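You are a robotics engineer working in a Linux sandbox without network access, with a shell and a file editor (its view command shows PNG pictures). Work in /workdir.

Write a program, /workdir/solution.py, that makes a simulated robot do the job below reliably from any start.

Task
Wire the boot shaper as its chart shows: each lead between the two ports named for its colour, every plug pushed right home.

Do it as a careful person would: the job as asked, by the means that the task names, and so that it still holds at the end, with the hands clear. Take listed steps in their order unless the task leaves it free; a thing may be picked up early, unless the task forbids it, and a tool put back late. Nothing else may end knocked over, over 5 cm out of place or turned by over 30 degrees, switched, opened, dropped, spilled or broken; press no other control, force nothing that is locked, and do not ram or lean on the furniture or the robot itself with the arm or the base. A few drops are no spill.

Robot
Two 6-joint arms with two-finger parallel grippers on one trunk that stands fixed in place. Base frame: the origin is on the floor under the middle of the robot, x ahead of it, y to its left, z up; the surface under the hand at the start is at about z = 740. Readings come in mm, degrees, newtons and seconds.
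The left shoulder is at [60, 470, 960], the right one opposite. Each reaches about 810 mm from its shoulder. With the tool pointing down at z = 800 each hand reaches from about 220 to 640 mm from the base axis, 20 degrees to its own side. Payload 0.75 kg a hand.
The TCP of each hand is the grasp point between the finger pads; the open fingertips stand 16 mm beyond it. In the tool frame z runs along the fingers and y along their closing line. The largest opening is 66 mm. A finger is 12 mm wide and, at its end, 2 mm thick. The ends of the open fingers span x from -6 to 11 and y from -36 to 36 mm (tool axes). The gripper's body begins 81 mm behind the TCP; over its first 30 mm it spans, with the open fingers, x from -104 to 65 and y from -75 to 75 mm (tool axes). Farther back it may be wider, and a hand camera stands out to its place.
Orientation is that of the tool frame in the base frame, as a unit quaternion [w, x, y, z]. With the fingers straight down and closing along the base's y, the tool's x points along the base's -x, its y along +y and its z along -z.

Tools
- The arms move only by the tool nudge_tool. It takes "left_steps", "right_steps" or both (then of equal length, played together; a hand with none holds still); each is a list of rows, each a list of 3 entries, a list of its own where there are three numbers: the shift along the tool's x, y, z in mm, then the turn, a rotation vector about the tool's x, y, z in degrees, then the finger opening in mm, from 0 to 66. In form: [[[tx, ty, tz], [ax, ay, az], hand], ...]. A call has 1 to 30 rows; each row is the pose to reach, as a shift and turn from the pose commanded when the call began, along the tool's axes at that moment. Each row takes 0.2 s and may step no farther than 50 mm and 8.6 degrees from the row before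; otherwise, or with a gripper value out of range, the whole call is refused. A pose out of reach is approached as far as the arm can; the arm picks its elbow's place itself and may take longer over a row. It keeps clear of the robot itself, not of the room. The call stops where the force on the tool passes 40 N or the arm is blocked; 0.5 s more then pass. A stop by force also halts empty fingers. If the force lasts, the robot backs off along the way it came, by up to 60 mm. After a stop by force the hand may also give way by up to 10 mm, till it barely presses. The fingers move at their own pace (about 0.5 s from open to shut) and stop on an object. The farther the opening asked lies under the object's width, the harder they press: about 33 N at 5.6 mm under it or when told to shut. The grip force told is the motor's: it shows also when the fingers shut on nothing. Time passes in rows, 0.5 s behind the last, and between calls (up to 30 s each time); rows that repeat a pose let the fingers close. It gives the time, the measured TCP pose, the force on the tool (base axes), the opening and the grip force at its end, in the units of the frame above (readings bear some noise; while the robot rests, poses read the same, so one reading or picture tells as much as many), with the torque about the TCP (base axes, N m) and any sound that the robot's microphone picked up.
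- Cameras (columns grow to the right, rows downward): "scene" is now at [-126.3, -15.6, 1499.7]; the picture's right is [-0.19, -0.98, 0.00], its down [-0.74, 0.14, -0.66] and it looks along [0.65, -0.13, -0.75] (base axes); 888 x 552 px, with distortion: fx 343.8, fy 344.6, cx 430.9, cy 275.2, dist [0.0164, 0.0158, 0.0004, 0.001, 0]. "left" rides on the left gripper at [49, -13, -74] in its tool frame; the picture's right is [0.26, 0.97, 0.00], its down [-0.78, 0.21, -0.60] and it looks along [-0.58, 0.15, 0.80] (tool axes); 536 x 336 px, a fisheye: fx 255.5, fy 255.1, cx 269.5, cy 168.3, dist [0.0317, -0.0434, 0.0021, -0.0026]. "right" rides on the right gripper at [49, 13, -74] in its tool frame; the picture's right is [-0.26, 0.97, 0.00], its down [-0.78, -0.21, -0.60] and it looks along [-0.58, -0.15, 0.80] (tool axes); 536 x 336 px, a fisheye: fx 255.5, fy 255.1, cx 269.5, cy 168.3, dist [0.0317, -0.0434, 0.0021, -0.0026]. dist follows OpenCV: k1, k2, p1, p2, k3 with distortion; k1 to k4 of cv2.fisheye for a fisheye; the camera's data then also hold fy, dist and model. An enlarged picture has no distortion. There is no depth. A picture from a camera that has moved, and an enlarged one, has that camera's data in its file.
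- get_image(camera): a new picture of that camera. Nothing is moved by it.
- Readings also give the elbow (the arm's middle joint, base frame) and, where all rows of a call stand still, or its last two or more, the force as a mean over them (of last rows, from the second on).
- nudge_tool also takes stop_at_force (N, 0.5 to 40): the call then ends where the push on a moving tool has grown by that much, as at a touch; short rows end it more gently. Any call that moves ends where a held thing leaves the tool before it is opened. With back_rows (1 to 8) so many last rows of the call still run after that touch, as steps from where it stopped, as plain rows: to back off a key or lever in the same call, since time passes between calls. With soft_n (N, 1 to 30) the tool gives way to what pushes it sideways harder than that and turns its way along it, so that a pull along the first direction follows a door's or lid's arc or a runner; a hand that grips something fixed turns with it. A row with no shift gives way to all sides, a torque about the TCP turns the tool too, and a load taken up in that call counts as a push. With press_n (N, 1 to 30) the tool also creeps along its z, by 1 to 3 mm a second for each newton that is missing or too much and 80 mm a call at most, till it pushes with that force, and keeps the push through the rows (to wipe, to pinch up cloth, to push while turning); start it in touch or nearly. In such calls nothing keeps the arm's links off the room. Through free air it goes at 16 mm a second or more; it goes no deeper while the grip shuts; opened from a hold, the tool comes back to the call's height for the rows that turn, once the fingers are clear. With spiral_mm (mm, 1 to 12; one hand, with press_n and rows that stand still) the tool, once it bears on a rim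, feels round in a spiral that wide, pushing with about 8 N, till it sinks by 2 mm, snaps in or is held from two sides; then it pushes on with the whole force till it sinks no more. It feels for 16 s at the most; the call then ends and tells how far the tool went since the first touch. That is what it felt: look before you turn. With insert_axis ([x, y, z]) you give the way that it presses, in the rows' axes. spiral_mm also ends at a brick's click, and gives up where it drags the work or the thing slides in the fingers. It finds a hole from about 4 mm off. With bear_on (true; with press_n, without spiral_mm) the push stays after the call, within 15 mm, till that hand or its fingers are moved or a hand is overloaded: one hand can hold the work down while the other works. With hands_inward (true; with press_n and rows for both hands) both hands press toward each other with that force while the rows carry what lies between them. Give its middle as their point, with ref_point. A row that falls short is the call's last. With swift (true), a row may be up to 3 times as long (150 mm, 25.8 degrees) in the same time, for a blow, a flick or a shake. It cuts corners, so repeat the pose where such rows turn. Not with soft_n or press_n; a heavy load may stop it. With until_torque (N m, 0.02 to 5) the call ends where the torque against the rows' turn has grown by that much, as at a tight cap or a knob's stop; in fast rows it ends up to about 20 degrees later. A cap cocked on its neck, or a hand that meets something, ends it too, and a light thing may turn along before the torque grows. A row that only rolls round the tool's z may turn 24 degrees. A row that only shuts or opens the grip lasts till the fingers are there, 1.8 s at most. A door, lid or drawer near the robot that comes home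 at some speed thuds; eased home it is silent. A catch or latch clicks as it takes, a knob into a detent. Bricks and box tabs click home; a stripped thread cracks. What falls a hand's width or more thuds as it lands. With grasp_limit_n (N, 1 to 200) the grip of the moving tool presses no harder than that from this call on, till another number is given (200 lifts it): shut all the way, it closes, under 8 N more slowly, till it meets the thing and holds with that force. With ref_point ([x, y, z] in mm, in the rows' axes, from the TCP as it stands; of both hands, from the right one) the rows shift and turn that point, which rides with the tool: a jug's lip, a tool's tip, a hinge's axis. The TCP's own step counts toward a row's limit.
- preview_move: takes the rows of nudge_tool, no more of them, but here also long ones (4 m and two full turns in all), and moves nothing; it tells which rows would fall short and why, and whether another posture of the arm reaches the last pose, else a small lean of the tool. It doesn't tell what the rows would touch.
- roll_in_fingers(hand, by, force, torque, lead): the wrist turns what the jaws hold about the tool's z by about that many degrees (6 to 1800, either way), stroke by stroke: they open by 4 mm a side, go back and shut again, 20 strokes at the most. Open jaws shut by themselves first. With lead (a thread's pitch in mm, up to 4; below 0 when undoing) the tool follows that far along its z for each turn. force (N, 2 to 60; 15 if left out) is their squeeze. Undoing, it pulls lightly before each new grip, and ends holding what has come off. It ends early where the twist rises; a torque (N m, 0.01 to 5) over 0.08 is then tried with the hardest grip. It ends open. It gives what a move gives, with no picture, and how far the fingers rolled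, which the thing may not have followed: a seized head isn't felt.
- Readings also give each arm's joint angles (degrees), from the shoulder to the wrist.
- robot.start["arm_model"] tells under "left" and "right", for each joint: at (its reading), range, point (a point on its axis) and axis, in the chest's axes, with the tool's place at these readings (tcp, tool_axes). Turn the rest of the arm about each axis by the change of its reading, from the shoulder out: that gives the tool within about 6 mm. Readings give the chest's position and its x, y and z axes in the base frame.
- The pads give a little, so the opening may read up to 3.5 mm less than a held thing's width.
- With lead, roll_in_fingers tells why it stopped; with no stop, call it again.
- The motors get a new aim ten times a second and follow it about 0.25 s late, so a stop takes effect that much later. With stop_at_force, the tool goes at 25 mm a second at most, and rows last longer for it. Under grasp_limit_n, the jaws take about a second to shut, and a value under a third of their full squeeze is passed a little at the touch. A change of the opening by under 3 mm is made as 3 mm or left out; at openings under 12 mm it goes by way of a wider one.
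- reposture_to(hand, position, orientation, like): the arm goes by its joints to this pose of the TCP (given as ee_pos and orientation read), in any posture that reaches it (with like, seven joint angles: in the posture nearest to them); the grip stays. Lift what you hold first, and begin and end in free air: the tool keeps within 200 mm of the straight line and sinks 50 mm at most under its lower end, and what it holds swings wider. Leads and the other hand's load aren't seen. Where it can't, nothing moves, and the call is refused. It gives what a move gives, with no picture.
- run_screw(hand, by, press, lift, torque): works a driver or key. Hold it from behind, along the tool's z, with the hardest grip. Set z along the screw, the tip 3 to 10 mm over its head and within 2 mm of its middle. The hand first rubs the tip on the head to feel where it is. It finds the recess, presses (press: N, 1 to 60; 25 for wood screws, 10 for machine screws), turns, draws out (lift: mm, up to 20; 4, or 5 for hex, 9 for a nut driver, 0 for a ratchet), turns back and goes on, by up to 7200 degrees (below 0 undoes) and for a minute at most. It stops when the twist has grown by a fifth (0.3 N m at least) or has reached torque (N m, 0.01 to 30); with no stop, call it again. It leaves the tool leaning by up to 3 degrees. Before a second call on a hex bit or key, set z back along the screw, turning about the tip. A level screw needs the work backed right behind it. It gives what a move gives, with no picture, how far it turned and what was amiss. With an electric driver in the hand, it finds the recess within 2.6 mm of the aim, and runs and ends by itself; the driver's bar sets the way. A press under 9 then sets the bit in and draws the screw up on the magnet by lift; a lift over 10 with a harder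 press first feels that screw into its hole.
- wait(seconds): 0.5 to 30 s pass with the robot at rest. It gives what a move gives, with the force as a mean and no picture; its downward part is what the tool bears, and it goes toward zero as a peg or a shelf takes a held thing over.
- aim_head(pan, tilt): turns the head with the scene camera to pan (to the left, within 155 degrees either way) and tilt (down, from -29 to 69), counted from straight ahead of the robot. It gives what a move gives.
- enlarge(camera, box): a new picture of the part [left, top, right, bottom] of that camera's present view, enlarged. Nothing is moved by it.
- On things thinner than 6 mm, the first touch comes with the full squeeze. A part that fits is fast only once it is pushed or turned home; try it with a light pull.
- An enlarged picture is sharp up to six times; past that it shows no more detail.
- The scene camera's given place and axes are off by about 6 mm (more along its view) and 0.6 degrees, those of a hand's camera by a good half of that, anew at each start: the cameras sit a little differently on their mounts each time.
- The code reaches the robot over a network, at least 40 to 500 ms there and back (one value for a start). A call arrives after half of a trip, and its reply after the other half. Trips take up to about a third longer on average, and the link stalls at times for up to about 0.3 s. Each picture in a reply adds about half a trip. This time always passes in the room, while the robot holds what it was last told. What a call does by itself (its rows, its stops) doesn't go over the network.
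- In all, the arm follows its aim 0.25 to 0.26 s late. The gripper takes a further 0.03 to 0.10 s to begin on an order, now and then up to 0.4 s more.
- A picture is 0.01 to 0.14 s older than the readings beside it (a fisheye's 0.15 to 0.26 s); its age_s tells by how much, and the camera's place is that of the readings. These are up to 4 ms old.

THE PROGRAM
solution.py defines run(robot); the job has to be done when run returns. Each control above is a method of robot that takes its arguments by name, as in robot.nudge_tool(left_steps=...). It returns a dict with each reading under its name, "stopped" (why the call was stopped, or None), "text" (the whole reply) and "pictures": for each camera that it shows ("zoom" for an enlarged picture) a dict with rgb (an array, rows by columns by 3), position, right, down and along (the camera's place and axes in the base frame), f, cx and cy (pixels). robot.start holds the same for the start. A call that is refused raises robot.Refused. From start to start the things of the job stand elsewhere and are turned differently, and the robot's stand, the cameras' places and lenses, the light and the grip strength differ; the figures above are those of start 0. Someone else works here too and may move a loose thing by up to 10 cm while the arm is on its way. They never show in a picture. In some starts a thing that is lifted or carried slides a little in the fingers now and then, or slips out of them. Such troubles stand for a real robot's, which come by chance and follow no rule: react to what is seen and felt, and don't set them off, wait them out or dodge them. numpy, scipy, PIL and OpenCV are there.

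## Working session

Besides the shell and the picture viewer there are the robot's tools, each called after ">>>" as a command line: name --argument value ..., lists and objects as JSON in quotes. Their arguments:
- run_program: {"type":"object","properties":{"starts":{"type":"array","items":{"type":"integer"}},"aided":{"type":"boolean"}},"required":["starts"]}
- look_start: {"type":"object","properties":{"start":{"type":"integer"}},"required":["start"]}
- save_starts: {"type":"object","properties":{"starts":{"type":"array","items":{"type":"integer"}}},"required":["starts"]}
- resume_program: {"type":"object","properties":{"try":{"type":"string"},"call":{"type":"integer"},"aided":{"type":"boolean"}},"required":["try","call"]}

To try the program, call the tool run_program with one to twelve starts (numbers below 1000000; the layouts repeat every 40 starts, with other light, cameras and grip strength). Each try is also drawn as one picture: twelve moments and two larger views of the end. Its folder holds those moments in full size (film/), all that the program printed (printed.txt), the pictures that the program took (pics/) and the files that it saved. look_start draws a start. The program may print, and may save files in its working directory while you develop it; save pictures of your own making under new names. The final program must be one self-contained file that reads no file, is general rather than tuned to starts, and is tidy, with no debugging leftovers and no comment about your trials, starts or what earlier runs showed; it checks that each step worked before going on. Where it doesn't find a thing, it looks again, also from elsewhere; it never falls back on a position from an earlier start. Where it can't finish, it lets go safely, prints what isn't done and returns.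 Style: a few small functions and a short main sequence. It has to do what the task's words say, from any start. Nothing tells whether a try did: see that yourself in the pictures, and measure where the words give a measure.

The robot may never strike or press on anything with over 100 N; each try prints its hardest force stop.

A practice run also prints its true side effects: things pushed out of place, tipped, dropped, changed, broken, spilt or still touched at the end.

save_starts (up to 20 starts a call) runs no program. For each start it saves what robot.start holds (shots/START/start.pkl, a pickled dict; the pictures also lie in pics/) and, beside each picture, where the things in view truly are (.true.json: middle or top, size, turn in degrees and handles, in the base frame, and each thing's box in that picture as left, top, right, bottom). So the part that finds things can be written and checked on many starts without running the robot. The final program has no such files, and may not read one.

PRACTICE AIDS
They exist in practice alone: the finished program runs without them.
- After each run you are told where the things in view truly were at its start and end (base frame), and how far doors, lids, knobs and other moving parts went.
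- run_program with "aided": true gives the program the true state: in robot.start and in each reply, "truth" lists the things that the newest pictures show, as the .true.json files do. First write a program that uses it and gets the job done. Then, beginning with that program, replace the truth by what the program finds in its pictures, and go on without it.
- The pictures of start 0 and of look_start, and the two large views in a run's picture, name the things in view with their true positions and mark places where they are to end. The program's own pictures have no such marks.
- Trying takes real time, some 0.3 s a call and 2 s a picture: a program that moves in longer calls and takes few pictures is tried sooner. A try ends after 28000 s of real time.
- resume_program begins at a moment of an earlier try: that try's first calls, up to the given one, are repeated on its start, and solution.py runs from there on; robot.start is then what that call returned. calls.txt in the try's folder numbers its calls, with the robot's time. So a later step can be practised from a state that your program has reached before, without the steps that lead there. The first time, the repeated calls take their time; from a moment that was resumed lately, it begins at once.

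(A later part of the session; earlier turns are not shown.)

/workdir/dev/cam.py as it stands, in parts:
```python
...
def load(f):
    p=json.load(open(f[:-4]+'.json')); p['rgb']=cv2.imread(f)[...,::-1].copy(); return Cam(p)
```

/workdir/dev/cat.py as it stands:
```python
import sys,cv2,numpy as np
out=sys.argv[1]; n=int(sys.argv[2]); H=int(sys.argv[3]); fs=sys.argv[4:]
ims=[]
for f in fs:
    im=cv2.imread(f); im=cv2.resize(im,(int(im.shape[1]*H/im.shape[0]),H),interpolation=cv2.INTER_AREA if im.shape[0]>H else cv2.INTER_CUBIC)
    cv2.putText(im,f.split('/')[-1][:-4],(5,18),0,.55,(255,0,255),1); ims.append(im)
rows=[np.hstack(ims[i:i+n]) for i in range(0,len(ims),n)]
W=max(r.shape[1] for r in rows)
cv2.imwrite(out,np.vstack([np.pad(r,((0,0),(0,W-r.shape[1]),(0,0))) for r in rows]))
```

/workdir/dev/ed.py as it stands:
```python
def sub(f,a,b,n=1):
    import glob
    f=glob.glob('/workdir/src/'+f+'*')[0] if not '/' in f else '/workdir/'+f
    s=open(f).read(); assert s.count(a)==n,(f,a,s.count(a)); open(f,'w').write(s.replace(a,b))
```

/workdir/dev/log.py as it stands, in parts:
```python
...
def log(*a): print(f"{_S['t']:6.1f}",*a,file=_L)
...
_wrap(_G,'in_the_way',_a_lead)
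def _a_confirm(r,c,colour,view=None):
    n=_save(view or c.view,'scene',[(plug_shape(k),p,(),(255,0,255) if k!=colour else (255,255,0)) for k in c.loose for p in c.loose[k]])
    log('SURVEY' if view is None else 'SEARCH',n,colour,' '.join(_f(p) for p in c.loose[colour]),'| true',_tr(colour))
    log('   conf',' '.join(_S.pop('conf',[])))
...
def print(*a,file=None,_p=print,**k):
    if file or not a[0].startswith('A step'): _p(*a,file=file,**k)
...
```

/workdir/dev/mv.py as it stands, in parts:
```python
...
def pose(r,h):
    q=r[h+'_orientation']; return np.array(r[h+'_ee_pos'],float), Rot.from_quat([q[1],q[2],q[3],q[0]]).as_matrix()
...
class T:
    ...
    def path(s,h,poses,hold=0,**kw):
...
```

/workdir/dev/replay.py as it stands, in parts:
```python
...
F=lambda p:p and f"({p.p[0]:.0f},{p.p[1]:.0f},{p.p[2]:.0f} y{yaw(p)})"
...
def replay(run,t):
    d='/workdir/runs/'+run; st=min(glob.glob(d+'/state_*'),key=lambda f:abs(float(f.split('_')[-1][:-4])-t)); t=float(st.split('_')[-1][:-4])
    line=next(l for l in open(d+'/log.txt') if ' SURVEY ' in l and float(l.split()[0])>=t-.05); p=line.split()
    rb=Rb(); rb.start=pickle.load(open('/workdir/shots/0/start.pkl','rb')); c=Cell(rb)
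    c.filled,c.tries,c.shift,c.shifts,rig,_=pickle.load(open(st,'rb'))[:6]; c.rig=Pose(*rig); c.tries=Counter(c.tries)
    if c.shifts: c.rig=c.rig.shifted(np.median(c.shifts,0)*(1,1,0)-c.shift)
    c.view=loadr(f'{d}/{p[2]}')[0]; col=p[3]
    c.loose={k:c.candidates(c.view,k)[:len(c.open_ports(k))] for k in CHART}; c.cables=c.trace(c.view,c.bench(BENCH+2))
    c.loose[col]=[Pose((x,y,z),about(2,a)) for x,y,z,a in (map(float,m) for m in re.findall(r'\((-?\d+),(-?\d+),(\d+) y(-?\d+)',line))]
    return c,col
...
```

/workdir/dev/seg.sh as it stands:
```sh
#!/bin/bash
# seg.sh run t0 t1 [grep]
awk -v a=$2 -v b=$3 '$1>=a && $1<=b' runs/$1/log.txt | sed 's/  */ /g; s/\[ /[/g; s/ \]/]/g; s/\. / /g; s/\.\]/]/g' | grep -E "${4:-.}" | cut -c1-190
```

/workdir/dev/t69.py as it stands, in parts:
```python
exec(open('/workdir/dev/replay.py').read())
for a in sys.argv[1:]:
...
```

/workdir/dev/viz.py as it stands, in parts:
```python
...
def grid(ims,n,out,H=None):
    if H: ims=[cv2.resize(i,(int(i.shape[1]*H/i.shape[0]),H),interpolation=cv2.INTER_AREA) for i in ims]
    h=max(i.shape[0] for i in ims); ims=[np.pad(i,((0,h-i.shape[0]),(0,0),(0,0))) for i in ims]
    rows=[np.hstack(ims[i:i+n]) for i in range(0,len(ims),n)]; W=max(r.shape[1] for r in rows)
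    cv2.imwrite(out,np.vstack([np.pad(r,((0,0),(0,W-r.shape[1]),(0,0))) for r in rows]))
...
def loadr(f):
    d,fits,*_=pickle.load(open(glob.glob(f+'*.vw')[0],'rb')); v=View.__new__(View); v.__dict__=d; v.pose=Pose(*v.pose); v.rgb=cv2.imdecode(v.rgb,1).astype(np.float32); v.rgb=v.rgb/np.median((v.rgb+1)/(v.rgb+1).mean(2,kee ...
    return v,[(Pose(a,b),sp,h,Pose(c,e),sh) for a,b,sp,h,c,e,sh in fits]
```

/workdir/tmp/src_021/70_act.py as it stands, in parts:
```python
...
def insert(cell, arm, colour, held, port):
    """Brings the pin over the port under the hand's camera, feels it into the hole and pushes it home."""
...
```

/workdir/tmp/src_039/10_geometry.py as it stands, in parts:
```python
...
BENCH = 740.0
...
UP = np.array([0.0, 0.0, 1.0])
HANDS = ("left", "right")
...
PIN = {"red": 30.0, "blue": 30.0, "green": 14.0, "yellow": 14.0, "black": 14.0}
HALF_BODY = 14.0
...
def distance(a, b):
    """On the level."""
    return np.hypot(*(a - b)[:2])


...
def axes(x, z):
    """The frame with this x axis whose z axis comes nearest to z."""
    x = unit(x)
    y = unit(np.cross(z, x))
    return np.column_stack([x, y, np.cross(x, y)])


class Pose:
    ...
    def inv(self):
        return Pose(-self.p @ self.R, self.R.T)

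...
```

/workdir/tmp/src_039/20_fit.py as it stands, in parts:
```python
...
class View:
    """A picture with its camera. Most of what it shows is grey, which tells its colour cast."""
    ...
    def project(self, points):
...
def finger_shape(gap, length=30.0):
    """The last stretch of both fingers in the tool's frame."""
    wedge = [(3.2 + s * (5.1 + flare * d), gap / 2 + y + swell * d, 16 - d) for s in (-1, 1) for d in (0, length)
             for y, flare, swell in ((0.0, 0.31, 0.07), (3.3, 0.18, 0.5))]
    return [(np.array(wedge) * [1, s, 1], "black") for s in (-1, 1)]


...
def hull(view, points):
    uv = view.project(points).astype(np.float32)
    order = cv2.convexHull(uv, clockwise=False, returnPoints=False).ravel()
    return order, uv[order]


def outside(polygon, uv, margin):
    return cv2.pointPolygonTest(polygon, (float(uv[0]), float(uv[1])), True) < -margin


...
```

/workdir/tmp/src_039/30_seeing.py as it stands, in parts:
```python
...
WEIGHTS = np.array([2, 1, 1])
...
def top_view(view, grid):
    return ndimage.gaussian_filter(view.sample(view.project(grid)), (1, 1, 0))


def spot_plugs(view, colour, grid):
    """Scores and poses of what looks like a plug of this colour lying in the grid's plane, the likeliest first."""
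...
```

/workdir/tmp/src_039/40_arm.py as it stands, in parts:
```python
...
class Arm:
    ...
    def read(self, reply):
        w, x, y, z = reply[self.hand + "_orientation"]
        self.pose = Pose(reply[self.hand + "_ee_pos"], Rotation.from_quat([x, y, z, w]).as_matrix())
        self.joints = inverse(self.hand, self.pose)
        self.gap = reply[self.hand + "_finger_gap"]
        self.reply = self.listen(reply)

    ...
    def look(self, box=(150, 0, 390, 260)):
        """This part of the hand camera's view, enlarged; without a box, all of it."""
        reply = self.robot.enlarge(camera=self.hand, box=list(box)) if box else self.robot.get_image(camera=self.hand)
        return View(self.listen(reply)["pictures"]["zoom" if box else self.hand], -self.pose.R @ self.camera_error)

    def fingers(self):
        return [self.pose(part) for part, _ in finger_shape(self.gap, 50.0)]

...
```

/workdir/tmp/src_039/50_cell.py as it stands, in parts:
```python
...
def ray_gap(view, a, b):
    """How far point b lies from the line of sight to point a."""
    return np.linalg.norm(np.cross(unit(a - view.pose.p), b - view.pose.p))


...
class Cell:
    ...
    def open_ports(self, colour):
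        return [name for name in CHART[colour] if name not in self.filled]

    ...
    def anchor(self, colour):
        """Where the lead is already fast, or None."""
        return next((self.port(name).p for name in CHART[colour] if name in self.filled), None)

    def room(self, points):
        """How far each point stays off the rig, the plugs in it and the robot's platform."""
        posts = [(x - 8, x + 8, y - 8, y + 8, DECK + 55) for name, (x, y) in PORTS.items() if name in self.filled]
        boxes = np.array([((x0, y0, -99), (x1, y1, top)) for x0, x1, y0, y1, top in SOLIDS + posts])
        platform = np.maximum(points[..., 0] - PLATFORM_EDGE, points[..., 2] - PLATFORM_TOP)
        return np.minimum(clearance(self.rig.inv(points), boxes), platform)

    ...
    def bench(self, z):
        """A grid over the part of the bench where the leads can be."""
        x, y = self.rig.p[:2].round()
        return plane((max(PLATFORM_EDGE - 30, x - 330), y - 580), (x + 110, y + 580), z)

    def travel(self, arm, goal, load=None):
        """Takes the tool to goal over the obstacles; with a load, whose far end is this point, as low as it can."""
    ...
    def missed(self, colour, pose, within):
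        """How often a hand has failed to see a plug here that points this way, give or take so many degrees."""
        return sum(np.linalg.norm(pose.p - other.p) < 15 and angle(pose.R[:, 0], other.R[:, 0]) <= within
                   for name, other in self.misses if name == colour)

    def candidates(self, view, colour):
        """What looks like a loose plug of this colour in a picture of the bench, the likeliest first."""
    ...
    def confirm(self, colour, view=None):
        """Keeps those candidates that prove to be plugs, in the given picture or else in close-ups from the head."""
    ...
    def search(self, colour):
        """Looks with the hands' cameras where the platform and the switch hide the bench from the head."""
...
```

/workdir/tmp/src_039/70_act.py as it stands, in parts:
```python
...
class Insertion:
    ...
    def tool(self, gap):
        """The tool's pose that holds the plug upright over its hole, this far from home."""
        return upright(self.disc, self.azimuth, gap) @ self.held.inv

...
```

View /workdir/tmp/o.png

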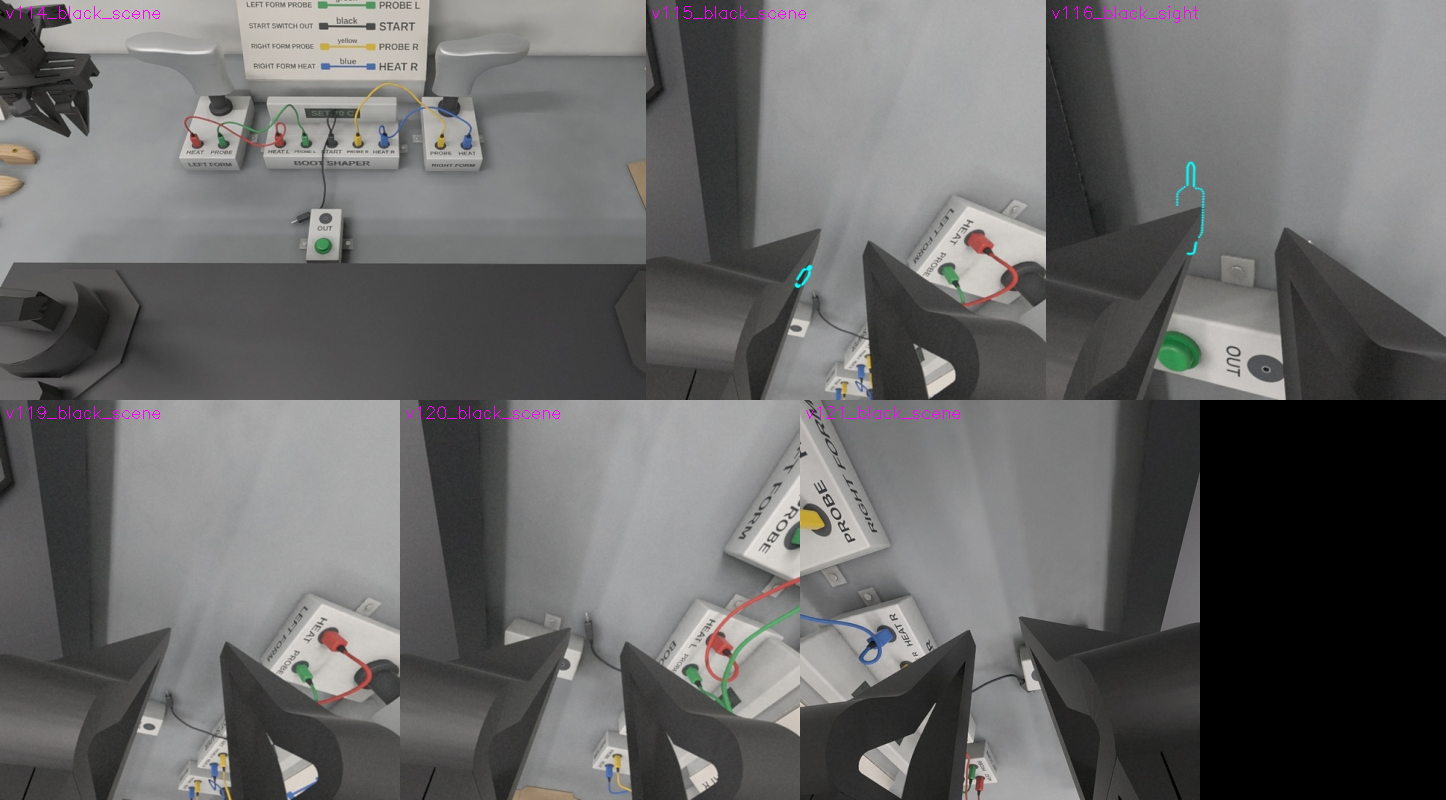

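```bash
cd /workdir && cat dev/viz.py | head -30; grep -E "^ 774.9 +conf" runs/039_start53/log.txt | tr ' ' '\n' | paste -sd' ' | fold -w 250 | head -8; cat > dev/t70.py <<'EOF'
exec(open('/workdir/dev/replay.py').read())
for t in (774.9,807,867.8,930.1):
    c,col=replay('039_start53',t); c.filled={k:None for k in c.filled}
    print(t,c.rig.p,[(round(s,2),F(p),int(c.room(p.p))) for s,p in spot_plugs(c.view,'black',c.bench(BENCH+6)) if distance(p.p,c.anchor('black'))<330][:12])
    print('  ',[F(p) for p in c.candidates(c.view,'black')])
g=c.bench(BENCH+6); im=top_view(c.view,g)
cv2.imwrite('tmp/o.png',cv2.resize(im[::-1,::-1][150:,400:800,::-1],None,fx=3,fy=3))
EOF
python dev/t70.py
```

```text
import glob,pickle,json
for _f in sorted(glob.glob('/workdir/src/[1-8]*.py')): exec(compile(open(_f).read(),_f,'exec'))
np.set_printoptions(precision=2,suppress=True,linewidth=170)
def loadv(f):
    if f.endswith('.pkl'): return View(list(pickle.load(open(f,'rb'))['pictures'].values())[0])
    p=json.load(open(f[:-4]+'.json')); p['rgb']=cv2.imread(f)[...,::-1]; return View(p)
def draw(v,items,scale=2,gamma=.6,im=None):
    if im is None: im=cv2.resize((255*(v.rgb[...,::-1]/255)**gamma).astype(np.uint8),None,fx=scale,fy=scale,interpolation=cv2.INTER_CUBIC)
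    for shape,pose,hid,col in items:
        P,n,k=outline(v,shape,pose,hid)
        for q in (v.project(pose(P))+.5)*scale-.5: cv2.circle(im,(int(q[0]*16),int(q[1]*16)),16,col,-1,cv2.LINE_AA,4)
    return im
def grid(ims,n,out,H=None):
    if H: ims=[cv2.resize(i,(int(i.shape[1]*H/i.shape[0]),H),interpolation=cv2.INTER_AREA) for i in ims]
    h=max(i.shape[0] for i in ims); ims=[np.pad(i,((0,h-i.shape[0]),(0,0),(0,0))) for i in ims]
    rows=[np.hstack(ims[i:i+n]) for i in range(0,len(ims),n)]; W=max(r.shape[1] for r in rows)
    cv2.imwrite(out,np.vstack([np.pad(r,((0,0),(0,W-r.shape[1]),(0,0))) for r in rows]))
def tool(r,h):
    q=r[h+'_orientation']; return Pose(r[h+'_ee_pos'],Rotation.from_quat([q[1],q[2],q[3],q[0]]).as_matrix())
def loadw(f):
    v=View.__new__(View); v.__dict__=pickle.load(open(f,'rb')); v.pose=Pose(*v.pose); return v
def loadr(f):
    d,fits,*_=pickle.load(open(glob.glob(f+'*.vw')[0],'rb')); v=View.__new__(View); v.__dict__=d; v.pose=Pose(*v.pose); v.rgb=cv2.imdecode(v.rgb,1).astype(np.float32); v.rgb=v.rgb/np.median((v.rgb+1)/(v.rgb+1).mean(2,keepdims=True),(0,1))
    return v,[(Pose(a,b),sp,h,Pose(c,e),sh) for a,b,sp,h,c,e,sh in fits]
 774.9    conf (200,494,740 y60 p0)1.9/0.26 (199,495,739 y60 p0)1.8/0.27 (193,482,752 y60 p-40)1.2/0.26 (209,502,746 y-108 p0)0.9/0.24 (210,504,746 y-108 p0)0.9/0.28 (201,485,758 y-102 p-40)0.9/0.22 (455,306,743 y168 p0)2.2/0.42 (452,307,740 y162 p0)
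2.2/0.37 (459,289,766 y156 p-40)1.6/0.30 (472,308,754 y12 p0)1.5/0.40 (471,308,754 y12 p0)1.7/0.42 (440,306,752 y-24 p-40)0.6/0.36 (209,600,745 y-60 p0)1.4/0.23 (207,604,743 y-48 p0)1.3/0.25 (210,583,763 y-60 p-40)1.1/0.05 (210,596,745 y108 p0)1.0/0.
23 (210,590,745 y108 p0)1.1/0.24 (202,592,758 y96 p-40)1.3/0.27 (331,146,753 y-36 p0)1.8/0.18 (331,146,753 y-36 p0)1.8/0.18 (312,142,759 y-12 p-40)2.5/0.61 (315,160,742 y138 p0)2.2/0.47 (314,162,741 y138 p0)2.0/0.40 (308,145,756 y138 p-40)1.8/0.47 (5
86,290,753 y-168 p0)1.9/0.38 (586,290,754 y-168 p0)2.1/0.41 (550,286,751 y-162 p-40)2.1/0.37 (577,307,747 y42 p0)2.5/0.40 (579,306,749 y30 p0)1.4/0.42 (549,291,750 y12 p-40)1.7/0.37 (206,606,743 y-42 p0)1.4/0.23 (218,611,752 y-78 p0)1.3/0.04 (210,606
,764 y-54 p-40)1.3/0.04 (208,605,745 y114 p0)1.0/0.24 (211,595,747 y102 p0)1.2/0.28 (201,594,757 y102 p-40)1.1/0.13 (541,703,740 y-102 p0)1.4/0.02 (541,704,740 y-102 p0)1.5/0.03 (534,656,757 y-102 p-40)1.9/0.18 (553,696,748 y60 p0)1.8/0.14 (553,696,7
48 y60 p0)1.8/0.10 (533,691,756 y78 p-40)1.0/0.04
774.9 [483.1  100.65 740.  ] [(np.float32(1.4), '(517,106,746 y-174)', -35), (np.float32(0.94), '(458,298,746 y180)', 6), (np.float32(0.85), '(321,147,746 y-30)', 15), (np.float32(0.83), '(575,296,746 y-156)', 8), (np.float32(0.82), '(281,62,746 y-162)', 9), (np.float32(0.8), '(499,295,746 y-18)', 9), (np.float32(0.78), '(526,-57,746 y-174)', 6), (np.float32(0.77), '(479,-55,746 y-12)', 10), (np.float32(0.71), '(242,61,746 y36)', 0), (np.float32(0.67), '(318,106,746 y-149)', 3), (np.float32(0.6), '(548,304,746 y59)', 0), (np.float32(0.34), '(355,115,746 y168)', 40)]
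   ['(209,492,746 y59)', '(458,298,746 y180)', '(209,410,746 y59)', '(321,147,746 y-30)', '(209,468,746 y59)', '(575,296,746 y-156)', '(281,62,746 y-162)', '(548,686,746 y-114)', '(211,591,746 y-66)', '(499,295,746 y-18)', '(210,516,746 y-54)', '(526,-57,746 y-174)', '(210,607,746 y-59)', '(479,-55,746 y-12)', '(210,541,746 y53)', '(209,624,746 y-59)', '(242,61,746 y36)', '(210,570,746 y53)', '(506,-238,746 y6)', '(548,304,746 y59)', '(456,-232,746 y156)', '(355,115,746 y168)', '(205,382,746 y6)']
807 [483.1  100.65 740.  ] [(np.float32(1.4), '(517,106,746 y-174)', -35), (np.float32(0.89), '(461,298,746 y174)', 6), (np.float32(0.86), '(573,292,746 y-156)', 12), (np.float32(0.84), '(318,151,746 y-59)', 19), (np.float32(0.81), '(283,62,746 y-162)', 9), (np.float32(0.79), '(525,-55,746 y-167)', 5), (np.float32(0.78), '(244,61,746 y36)', 0), (np.float32(0.76), '(479,-55,746 y-12)', 10), (np.float32(0.74), '(504,297,746 y24)', 7), (np.float32(0.71), '(319,104,746 y-144)', 4), (np.float32(0.58), '(548,304,746 y59)', 0), (np.float32(0.35), '(355,115,746 y168)', 40)]
   ['(318,151,746 y-59)', '(210,486,746 y59)', '(461,298,746 y174)', '(573,292,746 y-156)', '(211,592,746 y-66)', '(283,62,746 y-162)', '(210,535,746 y53)', '(525,-55,746 y-167)', '(244,61,746 y36)', '(479,-55,746 y-12)', '(504,297,746 y24)', '(211,570,746 y-66)', '(210,634,746 y59)', '(211,651,746 y66)', '(508,-239,746 y6)', '(454,-232,746 y162)', '(548,304,746 y59)', '(206,416,746 y-5)', '(355,115,746 y168)']
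867.8 [483.1  100.65 740.  ] [(np.float32(1.4), '(517,106,746 y-174)', -35), (np.float32(0.89), '(458,298,746 y180)', 6), (np.float32(0.86), '(573,292,746 y-156)', 12), (np.float32(0.84), '(321,147,746 y-30)', 15), (np.float32(0.8), '(285,62,746 y-162)', 9), (np.float32(0.77), '(526,-57,746 y-174)', 6), (np.float32(0.76), '(479,-55,746 y-12)', 10), (np.float32(0.76), '(243,61,746 y36)', 0), (np.float32(0.76), '(499,295,746 y-18)', 9), (np.float32(0.7), '(318,106,746 y-149)', 3), (np.float32(0.57), '(546,302,746 y48)', 0), (np.float32(0.34), '(355,115,746 y168)', 40)]
   ['(558,686,746 y-120)', '(209,490,746 y59)', '(210,438,746 y59)', '(209,399,746 y-59)', '(458,298,746 y180)', '(573,292,746 y-156)', '(321,147,746 y-30)', '(210,596,746 y-59)', '(285,62,746 y-162)', '(210,541,746 y59)', '(526,-57,746 y-174)', '(479,-55,746 y-12)', '(243,61,746 y36)', '(499,295,746 y-18)', '(210,629,746 y59)', '(506,-238,746 y6)', '(455,-232,746 y162)', '(546,302,746 y48)', '(355,115,746 y168)']
930.1 [483.1  100.65 740.  ] [(np.float32(1.4), '(517,106,746 y-174)', -35), (np.float32(0.99), '(457,298,746 y180)', 6), (np.float32(0.87), '(321,148,746 y-36)', 16), (np.float32(0.83), '(573,292,746 y-156)', 12), (np.float32(0.82), '(525,-55,746 y-167)', 5), (np.float32(0.8), '(283,62,746 y-162)', 9), (np.float32(0.79), '(244,62,746 y29)', 0), (np.float32(0.71), '(504,297,746 y24)', 7), (np.float32(0.71), '(479,-55,746 y-12)', 10), (np.float32(0.69), '(318,106,746 y-149)', 3), (np.float32(0.6), '(548,304,746 y59)', 0), (np.float32(0.36), '(574,-88,746 y-66)', 15)]
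   ['(559,686,746 y-120)', '(210,494,746 y59)', '(457,298,746 y180)', '(210,404,746 y59)', '(321,148,746 y-36)', '(211,592,746 y-66)', '(573,292,746 y-156)', '(525,-55,746 y-167)', '(283,62,746 y-162)', '(210,538,746 y59)', '(244,62,746 y29)', '(210,520,746 y-54)', '(210,573,746 y53)', '(210,641,746 y-59)', '(504,297,746 y24)', '(479,-55,746 y-12)', '(454,-231,746 y162)', '(503,-239,746 y12)', '(548,304,746 y59)', '(355,115,746 y168)'][ WARN:0@6.295] global loadsave.cpp:1063 imwrite_ Unsupported depth image for selected encoder is fallbacked to CV_8U.
```

View /workdir/tmp/o.png

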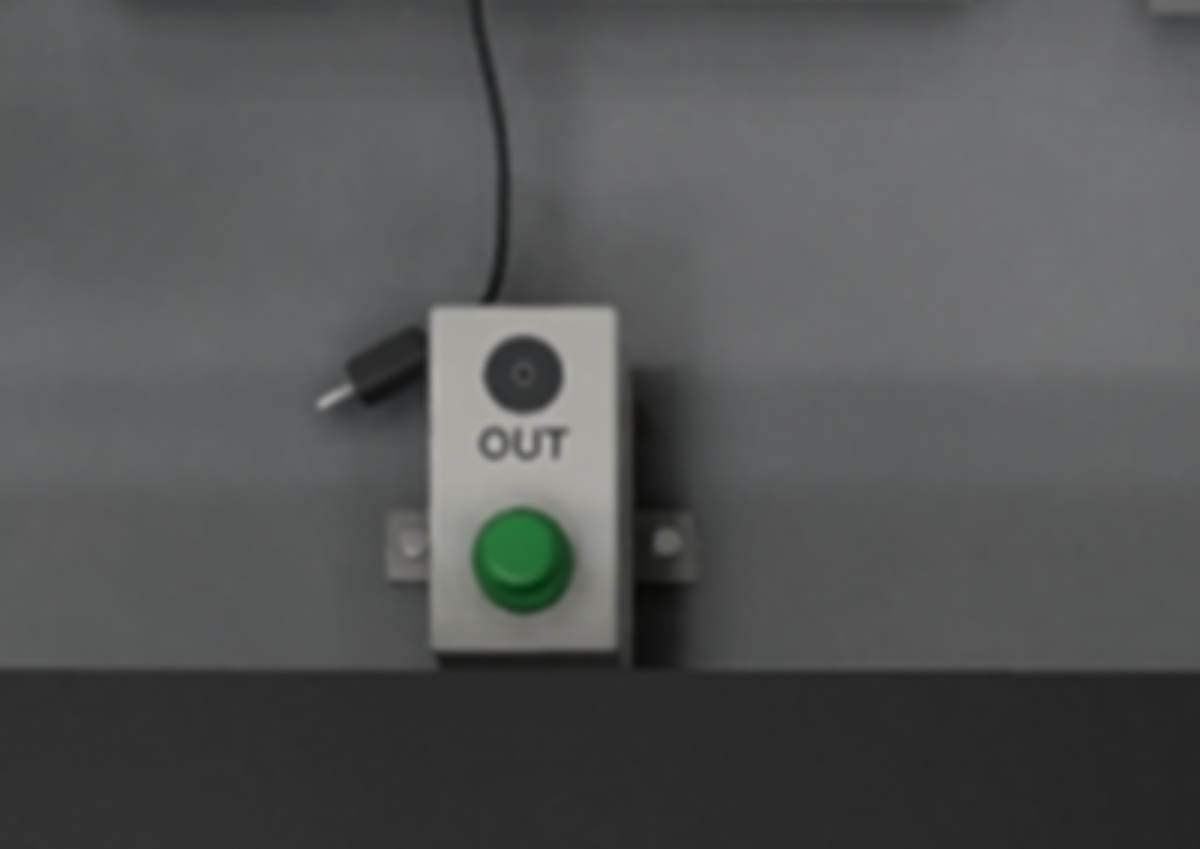

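```bash
cd /workdir && dev/seg.sh 039_start45 570 640 | grep -E "SURVEY|SEARCH|PLAN|sight|TROUBLE" | cut -c1-200; dev/seg.sh 039_start74 1270 1350 | grep -E "look|push|stopped|heard|NECK|ENTERED|held|INSERTED" | cut -c1-215; python dev/cat.py tmp/o.png 3 400 runs/039_start45/v079*.jpg runs/039_start45/v080*.jpg runs/039_start45/v082*.jpg runs/039_start45/v084*.jpg runs/039_start45/v086*.jpg runs/039_start45/v087*.jpg
```

```text
 574.0 SURVEY v079 blue (444,-39,748 y-30 p0) | true [435, -34, 748]t90 [532, -12, 789]t0
 574.0 PLAN right (444,-39,748 y-30 p0) t55/0 c26 -> RIGHT FORM HEAT
 587.7 sight v080 (405,-41,750 y-23 p-3) d [-39.8 -1.7 2.2] [2 1 32]
 593.5 TROUBLE Trouble('it is not where it was seen')
 603.6 SURVEY v081 blue | true [435, -34, 748]t90 [532, -12, 789]t0
 612.0 SEARCH v082 blue (552,61,748 y-120 p-0) | true [435, -34, 748]t90 [532, -12, 789]t0
 612.0 TROUBLE Trouble('no way to take the blue lead')
 619.0 SURVEY v083 blue (444,-39,748 y-30 p0) | true [435, -34, 748]t90 [532, -12, 789]t0
 619.0 PLAN right (444,-39,748 y-30 p0) t55/0 c22 -> RIGHT FORM HEAT
 631.6 sight v084 (448,-41,747 y-32 p-2) d [3.8 -1.8 -0.7] [64 23 -40]
 637.0 TROUBLE Trouble('it is not where it was seen')
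1272.1 look v166 pad [-6.1 3 2] tilt 49 rot [-2 6 -1] [96 89 77] disc d [-2.4 -7.2 -9.7] 100 tip [2.8 15.7] gap 36.8 pr 36.8 lean [0 -1] tz [(835, 3)]
1274.5 look v167 pad [-6.6 2.5 1.6] tilt 48 rot [-2 7 -1] [97 90 82] disc d [-1.4 2.3 -3.2] 100 tip [0.1 -0.5] gap 19.1 pr 19.4 lean [0 -1] tz [(816, 1)]
1279.7 push [0 0 -6] err [2 -2.3 7.2] F [3.2, -4.5, -0.1] g 11.3
1279.7 look v168 pad [-6.8 2.6 1.6] tilt 46 rot [-2 9 -1] [90 90 91] disc d [0.9 1.5 -0.9] 100 tip [1.8 -6.6] gap 13.8 pr 18.1 lean [0 4] tz [(811, 0)]
1281.5 look v169 pad [-6.7 3 1.7] tilt 47 rot [-2 8 -1] [87 88 99] disc d [-1.6 -1.7 1.9] 100 tip [2.1 2.9] gap 14.2 pr 14.2 lean [0 -1] tz [(812, 4)]
1283.0 look v170 pad [-6.7 2.8 1.7] tilt 48 rot [-2 7 -1] [93 90 93] disc d [0.1 0.4 -0.3] 100 tip [-0.2 -1.3] gap 18.9 pr 19.7 lean [0 -1] tz [(816, 2)]
1288.1 push [0 0 -6] err [-0.9 -2.6 6.4] F [-0.9, 1.9, 2.0] g 11.3
1288.1 look v171 pad [-7 2.5 1.2] tilt 44 rot [-2 11 0] [77 86 88] disc d [0.8 1.7 -1.6] 100 tip [-1.9 -7] gap 13.8 pr 18.2 lean [0 5] tz [(811, 1)]
1289.7 look v172 pad [-6.6 2.9 1.1] tilt 44 rot [-2 11 -1] [80 89 88] disc d [-2.4 -3.4 2.7] 100 tip [1.3 2.4] gap 13.6 pr 13.6 lean [0 0] tz [(811, 7)]
1291.2 look v173 pad [-6.5 2.8 1.2] tilt 44 rot [-2 11 -1] [75 78 91] disc d [-0.2 -0.5 0.2] 100 tip [0.1 0.2] gap 16.5 pr 16.5 lean [0 0] tz [(814, 6)]
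1292.8 look v174 pad [-6.9 2.4 1.2] tilt 45 rot [-2 10 0] [71 78 94] disc d [0.1 0 -0.6] 99 tip [-0 -2.1] gap 19.0 pr 20.5 lean [0 -1] tz [(816, 6)]
1297.9 push [0 0 -6] err [1.2 -0.1 1.5] F [-3.3, 4.7, 0.2] g 11.3
1297.9 look v175 pad [-6.6 2.6 1] tilt 46 rot [-2 9 -1] [87 70 90] disc d [0.8 2.3 -1.5] 100 tip [0.5 -3.3] gap 9.0 pr 11.1 lean [0 0] tz [(806, 8)]
1301.7 push [0 0 -14] err [0.8 0.3 -0.2] F [-5.3, 4.3, -1.6] g 11.3
1301.7 look v176 pad [-6.5 2.8 1.3] tilt 46 rot [-3 9 -1] [94 79 97] disc d [-0.2 0.1 0.1] 100 tip [0.6 -2.7] gap 7.3 pr 9.0 lean [0 -1] tz [(805, 8)]
1301.7 ENTERED True az -90 q [-49 39 89 -73 30 102]
1305.5 push [1 -1 -15] err [0.7 -0.2 4.3] F [-4.8, 7.9, 4.0] g 11.3
1305.5 look v177 pad [-6.1 2.6 1] tilt 46 rot [-3 9 -1] [96 79 93] disc d [0.4 0.1 -0.1] 100 tip [0.6 -3.1] gap 7.2 pr 9.1 lean [0 -1] tz [(804, 8)]
1309.3 push [1 -1 -15] err [0.7 -0 4.7] F [-1.0, 2.4, 2.8] g 11.3
1309.3 look v178 pad [-6.3 2.6 1.2] tilt 47 rot [-3 8 -1] [99 77 91] disc d [0.2 -0 -0.3] 99 tip [0.6 -2.6] gap 7.2 pr 8.9 lean [0 -2] tz [(804, 8)]
1313.1 push [8 -1 -15] err [1 0.1 4.7] F [2.0, 1.0, 3.7] g 11.3
1313.1 look v179 pad [-6 2.7 1.4] tilt 48 rot [-3 7 0] [97 79 96] disc d [0.2 -0 0.1] 100 tip [0.6 -2.2] gap 7.2 pr 8.7 lean [1 -2] tz [(804, 8)]
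1316.9 push [-6 -1 -15] err [0.2 -0.1 4.7] F [-3.1, 4.9, 1.6] g 11.3
1316.9 look v180 pad [-5.9 2.4 1.3] tilt 50 rot [-3 5 -1] [100 88 97] disc d [-0.5 0.1 0] 100 tip [0.5 -1.5] gap 7.2 pr 8.4 lean [0 -4] tz [(804, 8)]
1320.7 push [1 6 -15] err [0.2 0.2 4.6] F [-6.9, 8.2, 1.8] g 11.3
1320.7 look v181 pad [-5.8 2.4 1.3] tilt 49 rot [-3 6 -1] [100 88 100] disc d [-0.1 0.2 -0.1] 100 tip [0.5 -1.7] gap 7.2 pr 8.4 lean [0 -3] tz [(804, 8)]
1324.1 push [1 -8 -15] err [0.2 -0.3 4.7] F [-4.1, 5.0, 1.8] g 11.3
1324.1 look v182 pad [-5.7 2.5 1.1] tilt 50 rot [-3 5 -1] [97 78 97] disc d [-0 -0 -0] 100 tip [0.5 -1.5] gap 7.2 pr 8.4 lean [0 -4] tz [(804, 9)]
1328.3 push [1 -1 -21] err [0.3 -0.4 5.7] F [-4.8, 9.5, 4.9] g 11.3
1328.3 look v183 pad [-5.6 2.8 1.1] tilt 50 rot [-4 5 -1] [97 70 88] disc d [0.4 -0.3 0.1] 100 tip [0.5 -1.7] gap 7.2 pr 8.4 lean [0 -4] tz [(804, 9)]
1330.7 ! stopped in row 8 (left hand): F passed its limit at 40 N 
1330.7 push [1 -2 -25] err [0.4 -0.4 6.2] F [-5.5, 7.9, 2.2] g 11.3
1330.7 look v184 pad [-5.6 2.7 1.2] tilt 50 rot [-4 5 -1] [97 67 85] disc d [-0.1 0 -0.1] 100 tip [0.5 -1.6] gap 7.2 pr 8.4 lean [0 -4] tz [(804, 9)]
1333.0 ! stopped in row 7 (left hand): F passed its limit at 40 N 
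1333.0 push [1 -2 -29] err [0.5 -0.4 6.4] F [-3.2, 5.4, 2.9] g 11.3
1333.0 look v185 pad [-5.6 2.5 1.1] tilt 49 rot [-4 6 -1] [99 59 99] disc d [0 0.3 -0.3] 100 tip [0.6 -2.3] gap 7.0 pr 8.5 lean [0 -3] tz [(804, 9)]
1335.5 ! stopped in row 8 (left hand): F passed its limit at 40 N 
1335.5 push [1 -2 -32] err [0.5 -0.2 6.6] F [-3.3, 4.7, 2.6] g 11.3
1335.5 look v186 pad [-5 2.6 1.1] tilt 49 rot [-3 6 -1] [100 69 97] disc d [0 0.2 0] 100 tip [0.6 -2.5] gap 6.9 pr 8.6 lean [0 -3] tz [(804, 9)]
1338.0 ! stopped in row 8 (left hand): F passed its limit at 40 N 
1338.0 push [1 -2 -32] err [0.5 -0.2 6.1] F [-3.4, 5.1, 1.8] g 11.3
1338.0 look v187 pad [-4.1 2.5 1] tilt 49 rot [-3 6 -1] [100 60 91] disc d [-0.1 0.1 -0.1] 100 tip [0.6 -2.8] gap 6.9 pr 8.6 lean [0 -2] tz [(804, 9)]
1339.6 NECK
1343.1 look v188 pad [-18 2.5 -5.3] tilt 42 rot [-5 13 0] [100 100 91] disc d [1.3 -1.6 1.7] 97 tip [0.3 -0.7] gap 7.8 pr 8.0 lean [1 6] tz [(805, 3)]
1345.0 look v189 pad [-26 0.9 -0.1] tilt 42 rot [-5 13 0] [100 94 85] disc d [0.6 -0.5 -0.1] 100 tip [0.2 -0.6] gap 8.0 pr 8.1 lean [1 6] tz [(805, 3)]
1346.8 look v190 pad [-26.3 2.5 0.4] tilt 42 rot [-5 13 2] [100 88 49] disc d [-0 0 -0] 100 tip [0 -0.9] gap 7.8 pr 8.1 lean [3 6] tz [(804, 4)]
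```

View /workdir/tmp/o.png

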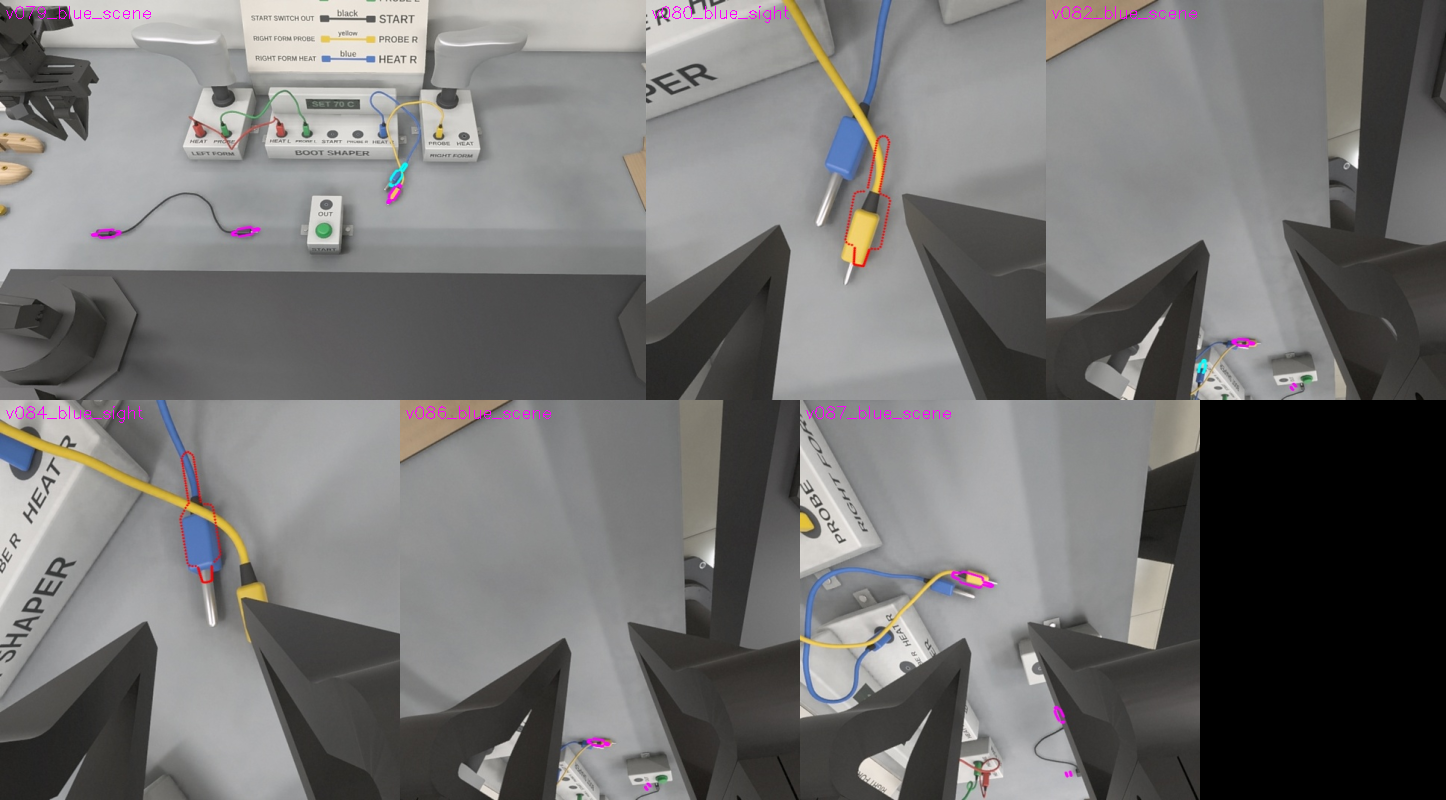

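```bash
cd /workdir && cat > dev/t71.py <<'EOF'
exec(open('/workdir/dev/replay.py').read())
rows=[]
for d in sorted(glob.glob('runs/03[02369]_*')):
    if not glob.glob(d+'/log.txt'): continue
    cur=None
    for l in open(d+'/log.txt'):
        m=re.search(r'held (v\d+) True',l)
        if m:
            f=glob.glob(f'{d}/{m.group(1)}_*.vw')[0]; col=f.split('_')[-2]
            dd,fits,*_=pickle.load(open(f,'rb')); v=View.__new__(View); v.__dict__=dd; v.pose=Pose(*v.pose)
            best=max(fits,key=lambda f:f[6]@WEIGHTS); P=Pose(best[4],best[5])
            tip=v.pose.inv(P((HALF_BODY+PIN[col],0,0))); top=-v.centre[1]/v.f[1]
            cur=[d[5:8]+'/'+d.split('start')[1],m.group(1),col,tip[1]-top*tip[2],re.search(r'pad.*tilt \d+',l).group(0)]
        elif cur and ('INSERTED' in l or 'RECOVER' in l):
            rows.append(cur+['ok' if 'INSERTED' in l else l.split('RECOVER')[1][9:40]]); cur=None
print(len(rows))
for lo,hi in ((-99,0),(0,4),(4,8),(8,12),(12,16),(16,20),(20,30),(30,99)):
    s=[r for r in rows if lo<=r[3]<hi]; print(lo,hi,len(s),Counter(r[5][:22] for r in s if r[5]!='ok'))
for r in rows:
    if r[3]<12: print(r[0],r[1],r[2],'%.1f'%r[3],r[4],r[5])
EOF
python dev/t71.py
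```

```text
527
-99 0 1 Counter({"'the plug or the port ": 1})
0 4 1 Counter({"'the plug or the port ": 1})
4 8 3 Counter()
8 12 19 Counter({"'the plug or the port ": 2})
12 16 19 Counter({"'the plug or the port ": 1})
16 20 32 Counter({"'the plug or the port ": 2, "'the plug did not go h": 1})
20 30 139 Counter({"'the plug or the port ": 3, "'RIGHT FORM HEAT canno": 1, "'START SWITCH OUT cann": 1})
30 99 313 Counter({"'the plug did not go h": 10, "'the plug or the port ": 5, "'LEFT FORM PROBE canno": 2, "'the hand cannot get a": 2, "'the cable has wound r": 1})
030/11 v044 blue 9.5 pad [-2.  -1.  -5.4] tilt 68 ok
030/13 v041 blue 7.5 pad [-10.6  -0.6  -1.5] tilt 67 ok
030/14 v077 blue 11.9 pad [-1.5 -0.  -1.3] tilt 60 ok
030/16 v089 blue 11.3 pad [-4.5 -0.2 -0.3] tilt 66 ok
032/27 v087 red 10.7 pad [-13.5   1.6   2.2] tilt 70 ok
032/34 v028 blue 10.7 pad [-4.3 -0.8 -3.6] tilt 65 ok
032/34 v110 red 8.6 pad [-14.7  -0.8  -1.4] tilt 61 'the plug or the port is not to
032/37 v097 blue 9.6 pad [-7. -0.  0.] tilt 66 ok
033/26 v049 red 8.1 pad [-3.8 -0.7 -6.6] tilt 71 ok
036/44 v086 blue 11.0 pad [-2.9 -0.1 -3.9] tilt 70 ok
036/66 v059 red 12.0 pad [-3.3 -0.8 -2.2] tilt 61 ok
036/66 v092 blue 9.4 pad [-4.8  0.2 -1.5] tilt 63 ok
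039/40 v050 red 1.6 pad [-3.5  1.9 -3.4] tilt 68 'the plug or the port is not to
039/40 v107 blue 7.7 pad [-11.6  -1.    1.4] tilt 64 ok
039/40 v134 black 10.1 pad [-12.7   1.7  -2.9] tilt 71 ok
039/41 v054 red 10.1 pad [-2.4 -1.  -5. ] tilt 67 ok
039/41 v092 blue 7.9 pad [-4.6 -0.1 -2.6] tilt 70 ok
039/43 v045 blue 11.3 pad [-0.7  0.5 -4.7] tilt 68 ok
039/43 v095 red 11.3 pad [-3.1  0.9 -2.8] tilt 65 ok
039/47 v006 red 11.9 pad [-4.6 -0.7 -0.1] tilt 59 ok
039/47 v045 red 8.4 pad [-3.5  1.5 -0.9] tilt 65 ok
039/51 v116 red -1.4 pad [-13.5   0.5  -8.7] tilt 52 'the plug or the port is not to
039/74 v061 red 11.1 pad [-6.6  2.8 -0.2] tilt 63 ok
039/88 v114 blue 10.4 pad [-4.9  0.3 -5.1] tilt 71 'the plug or the port is not to
```

```bash
cd /workdir && cat > dev/t72.py <<'EOF'
exec(open('/workdir/dev/replay.py').read())
st=pickle.load(open('shots/0/start.pkl','rb'))
cam={h:tool(st,h).inv@View(st['pictures'][h]).pose for h in HANDS}
ims=[]
for f,h,gap in (('runs/039_start53/v120','left',25),('runs/039_start45/v087','right',28),('runs/039_start45/v001','left',66)):
    v=loadr(f)[0]; T=v.pose@cam[h].inv; im=v.rgb[...,::-1].clip(0,255).astype(np.uint8).copy()
    for L,col in ((50,(0,0,255)),(70,(0,255,0))):
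        for part,_ in finger_shape(gap,L): cv2.polylines(im,[hull(v,T(part))[1].astype(np.int32)],True,col,2)
    ims.append(im)
grid(ims,3,'tmp/o.png',400)
EOF
python dev/t72.py
```

```text
(no output)
```

View /workdir/tmp/o.png

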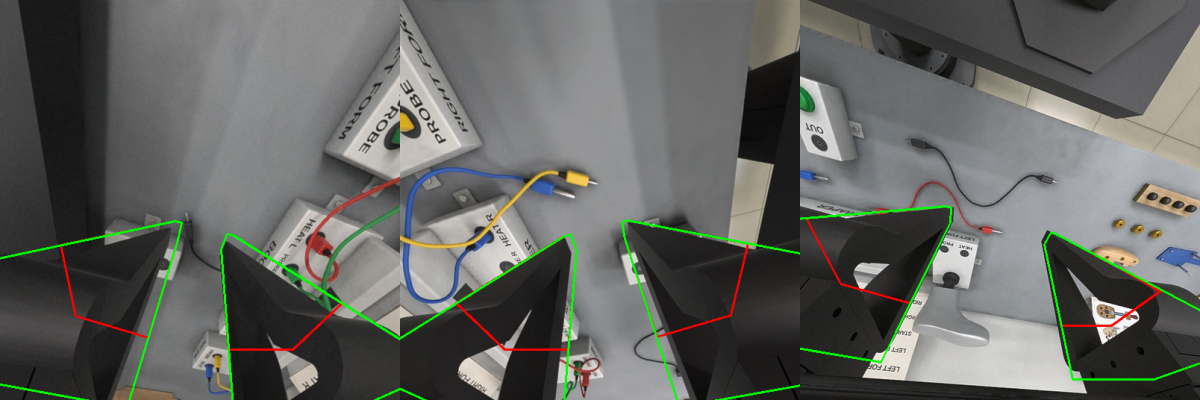

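```bash
cd /workdir && python - <<'EOF'
import sys; sys.path.insert(0,'dev')
from ed import sub
sub('40','''    def fingers(self):
        return [self.pose(part) for part, _ in finger_shape(self.gap, 50.0)]''','''    def fingers(self, length=50.0):
        return [self.pose(part) for part, _ in finger_shape(self.gap, length)]''')
sub('50','''    def candidates(self, view, colour):
        """What looks like a loose plug of this colour in a picture of the bench, the likeliest first."""
        if not self.open_ports(colour):
            return []
        error = 18 if view is self.view else 40
''','''    def candidates(self, view, colour, hiding=()):
        """What looks like a loose plug of this colour in a picture of the bench, the likeliest first."""
        if not self.open_ports(colour):
            return []
        error, anchor = 18 if view is self.view else 40, self.anchor(colour)
''')
sub('50','''            if self.room(pose.p) > -4 and all(ray_gap(view, pose.p, point) > radius for point, radius in fixed):
''','''            possible = self.room(pose.p) > -4 and (anchor is None or distance(pose.p, anchor) < SPAN + 20)
            visible = all(outside(hull(view, part)[1], view.project(pose.p), 0) for part in hiding)
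            if possible and visible and all(ray_gap(view, pose.p, point) > radius for point, radius in fixed):
''')
sub('50','''            found.append((rating @ WEIGHTS * plain - 0.4 * self.missed(colour, pose, 45), pose))
''','''            doubt = 0.4 * self.missed(colour, pose, 45) or -0.6 * bool(self.missed(colour, pose, 180))
            found.append((rating @ WEIGHTS * plain - doubt, pose))
''')
sub('50','''        """The score and pose of a plug at guess. One whose mate is in a port may be standing on its pin's tip."""
''','''        """The score and pose of a plug at guess.

        One whose mate is in a port may be standing on its pin's tip. One that a hand missed may point the other way.
        """
''')
sub('50','''    def confirm(self, colour, view=None):''','''    def confirm(self, colour, view=None, hiding=()):''')
sub('50','''self.candidates(view or self.view, colour)[:7]''','''self.candidates(view or self.view, colour, hiding)[:7]''')
sub('50','''            self.travel(arm, Pose(place, axes((0, np.sign(y), 0), -UP)))
            self.confirm(colour, arm.look((90, 0, 450, 230)))
''','''            arm.opening = 66.0
            self.travel(arm, Pose(place, axes((0, np.sign(y), 0), -UP)))
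            self.confirm(colour, arm.look((90, 0, 450, 230)), arm.fingers(70.0))
''')
sub('60','''SPAN = 320.0  # a carried plug drags its mate along from this far
''','')
sub('10','''DISC_RADIUS = 12.5
''','''DISC_RADIUS = 12.5
SPAN = 320.0  # from plug to plug of a stretched lead
''')
EOF
sed -i 's/def _a_confirm(r,c,colour,view=None):/def _a_confirm(r,c,colour,view=None,hiding=()):/' dev/log.py
cat > dev/t73.py <<'EOF'
exec(open('/workdir/dev/replay.py').read())
st=pickle.load(open('shots/0/start.pkl','rb'))
cam={h:tool(st,h).inv@View(st['pictures'][h]).pose for h in HANDS}
for d in sorted(glob.glob('runs/03[69]_*')):
    last=None
    for l in open(d+'/log.txt'):
        if ' SURVEY ' in l: last=float(l.split()[0])
        if ' SEARCH ' in l:
            p=l.split(); c,col=replay(d[5:],last); c.filled={k:None for k in c.filled}; v=loadr(f'{d}/{p[2]}')[0]
            h='left' if v.pose.p[1]>c.rig.p[1] else 'right'; T=v.pose@cam[h].inv
            c.confirm(col,v,[T(part) for part,_ in finger_shape(26,70)])
            old=re.findall(r'\((-?\d+,-?\d+)',l.split('|')[0]); new=[F(x) for x in c.loose[col]]
            if old or new: print(d[5:],p[0],p[2],col,'old',old,'new',new,l.split('| true')[1].strip())
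EOF
python dev/t73.py
```

```text
Traceback (most recent call last):
  File "/workdir/dev/t73.py", line 11, in <module>
    c.confirm(col,v,[T(part) for part,_ in finger_shape(26,70)])
    ~~~~~~~~~^^^^^^^^^^^^^^^^^^^^^^^^^^^^^^^^^^^^^^^^^^^^^^^^^^^
  File "/workdir/src/50_cell.py", line 217, in confirm
    middle = self.wide.project(guess.p)
             ^^^^^^^^^^^^^^^^^
AttributeError: 'NoneType' object has no attribute 'project'
```

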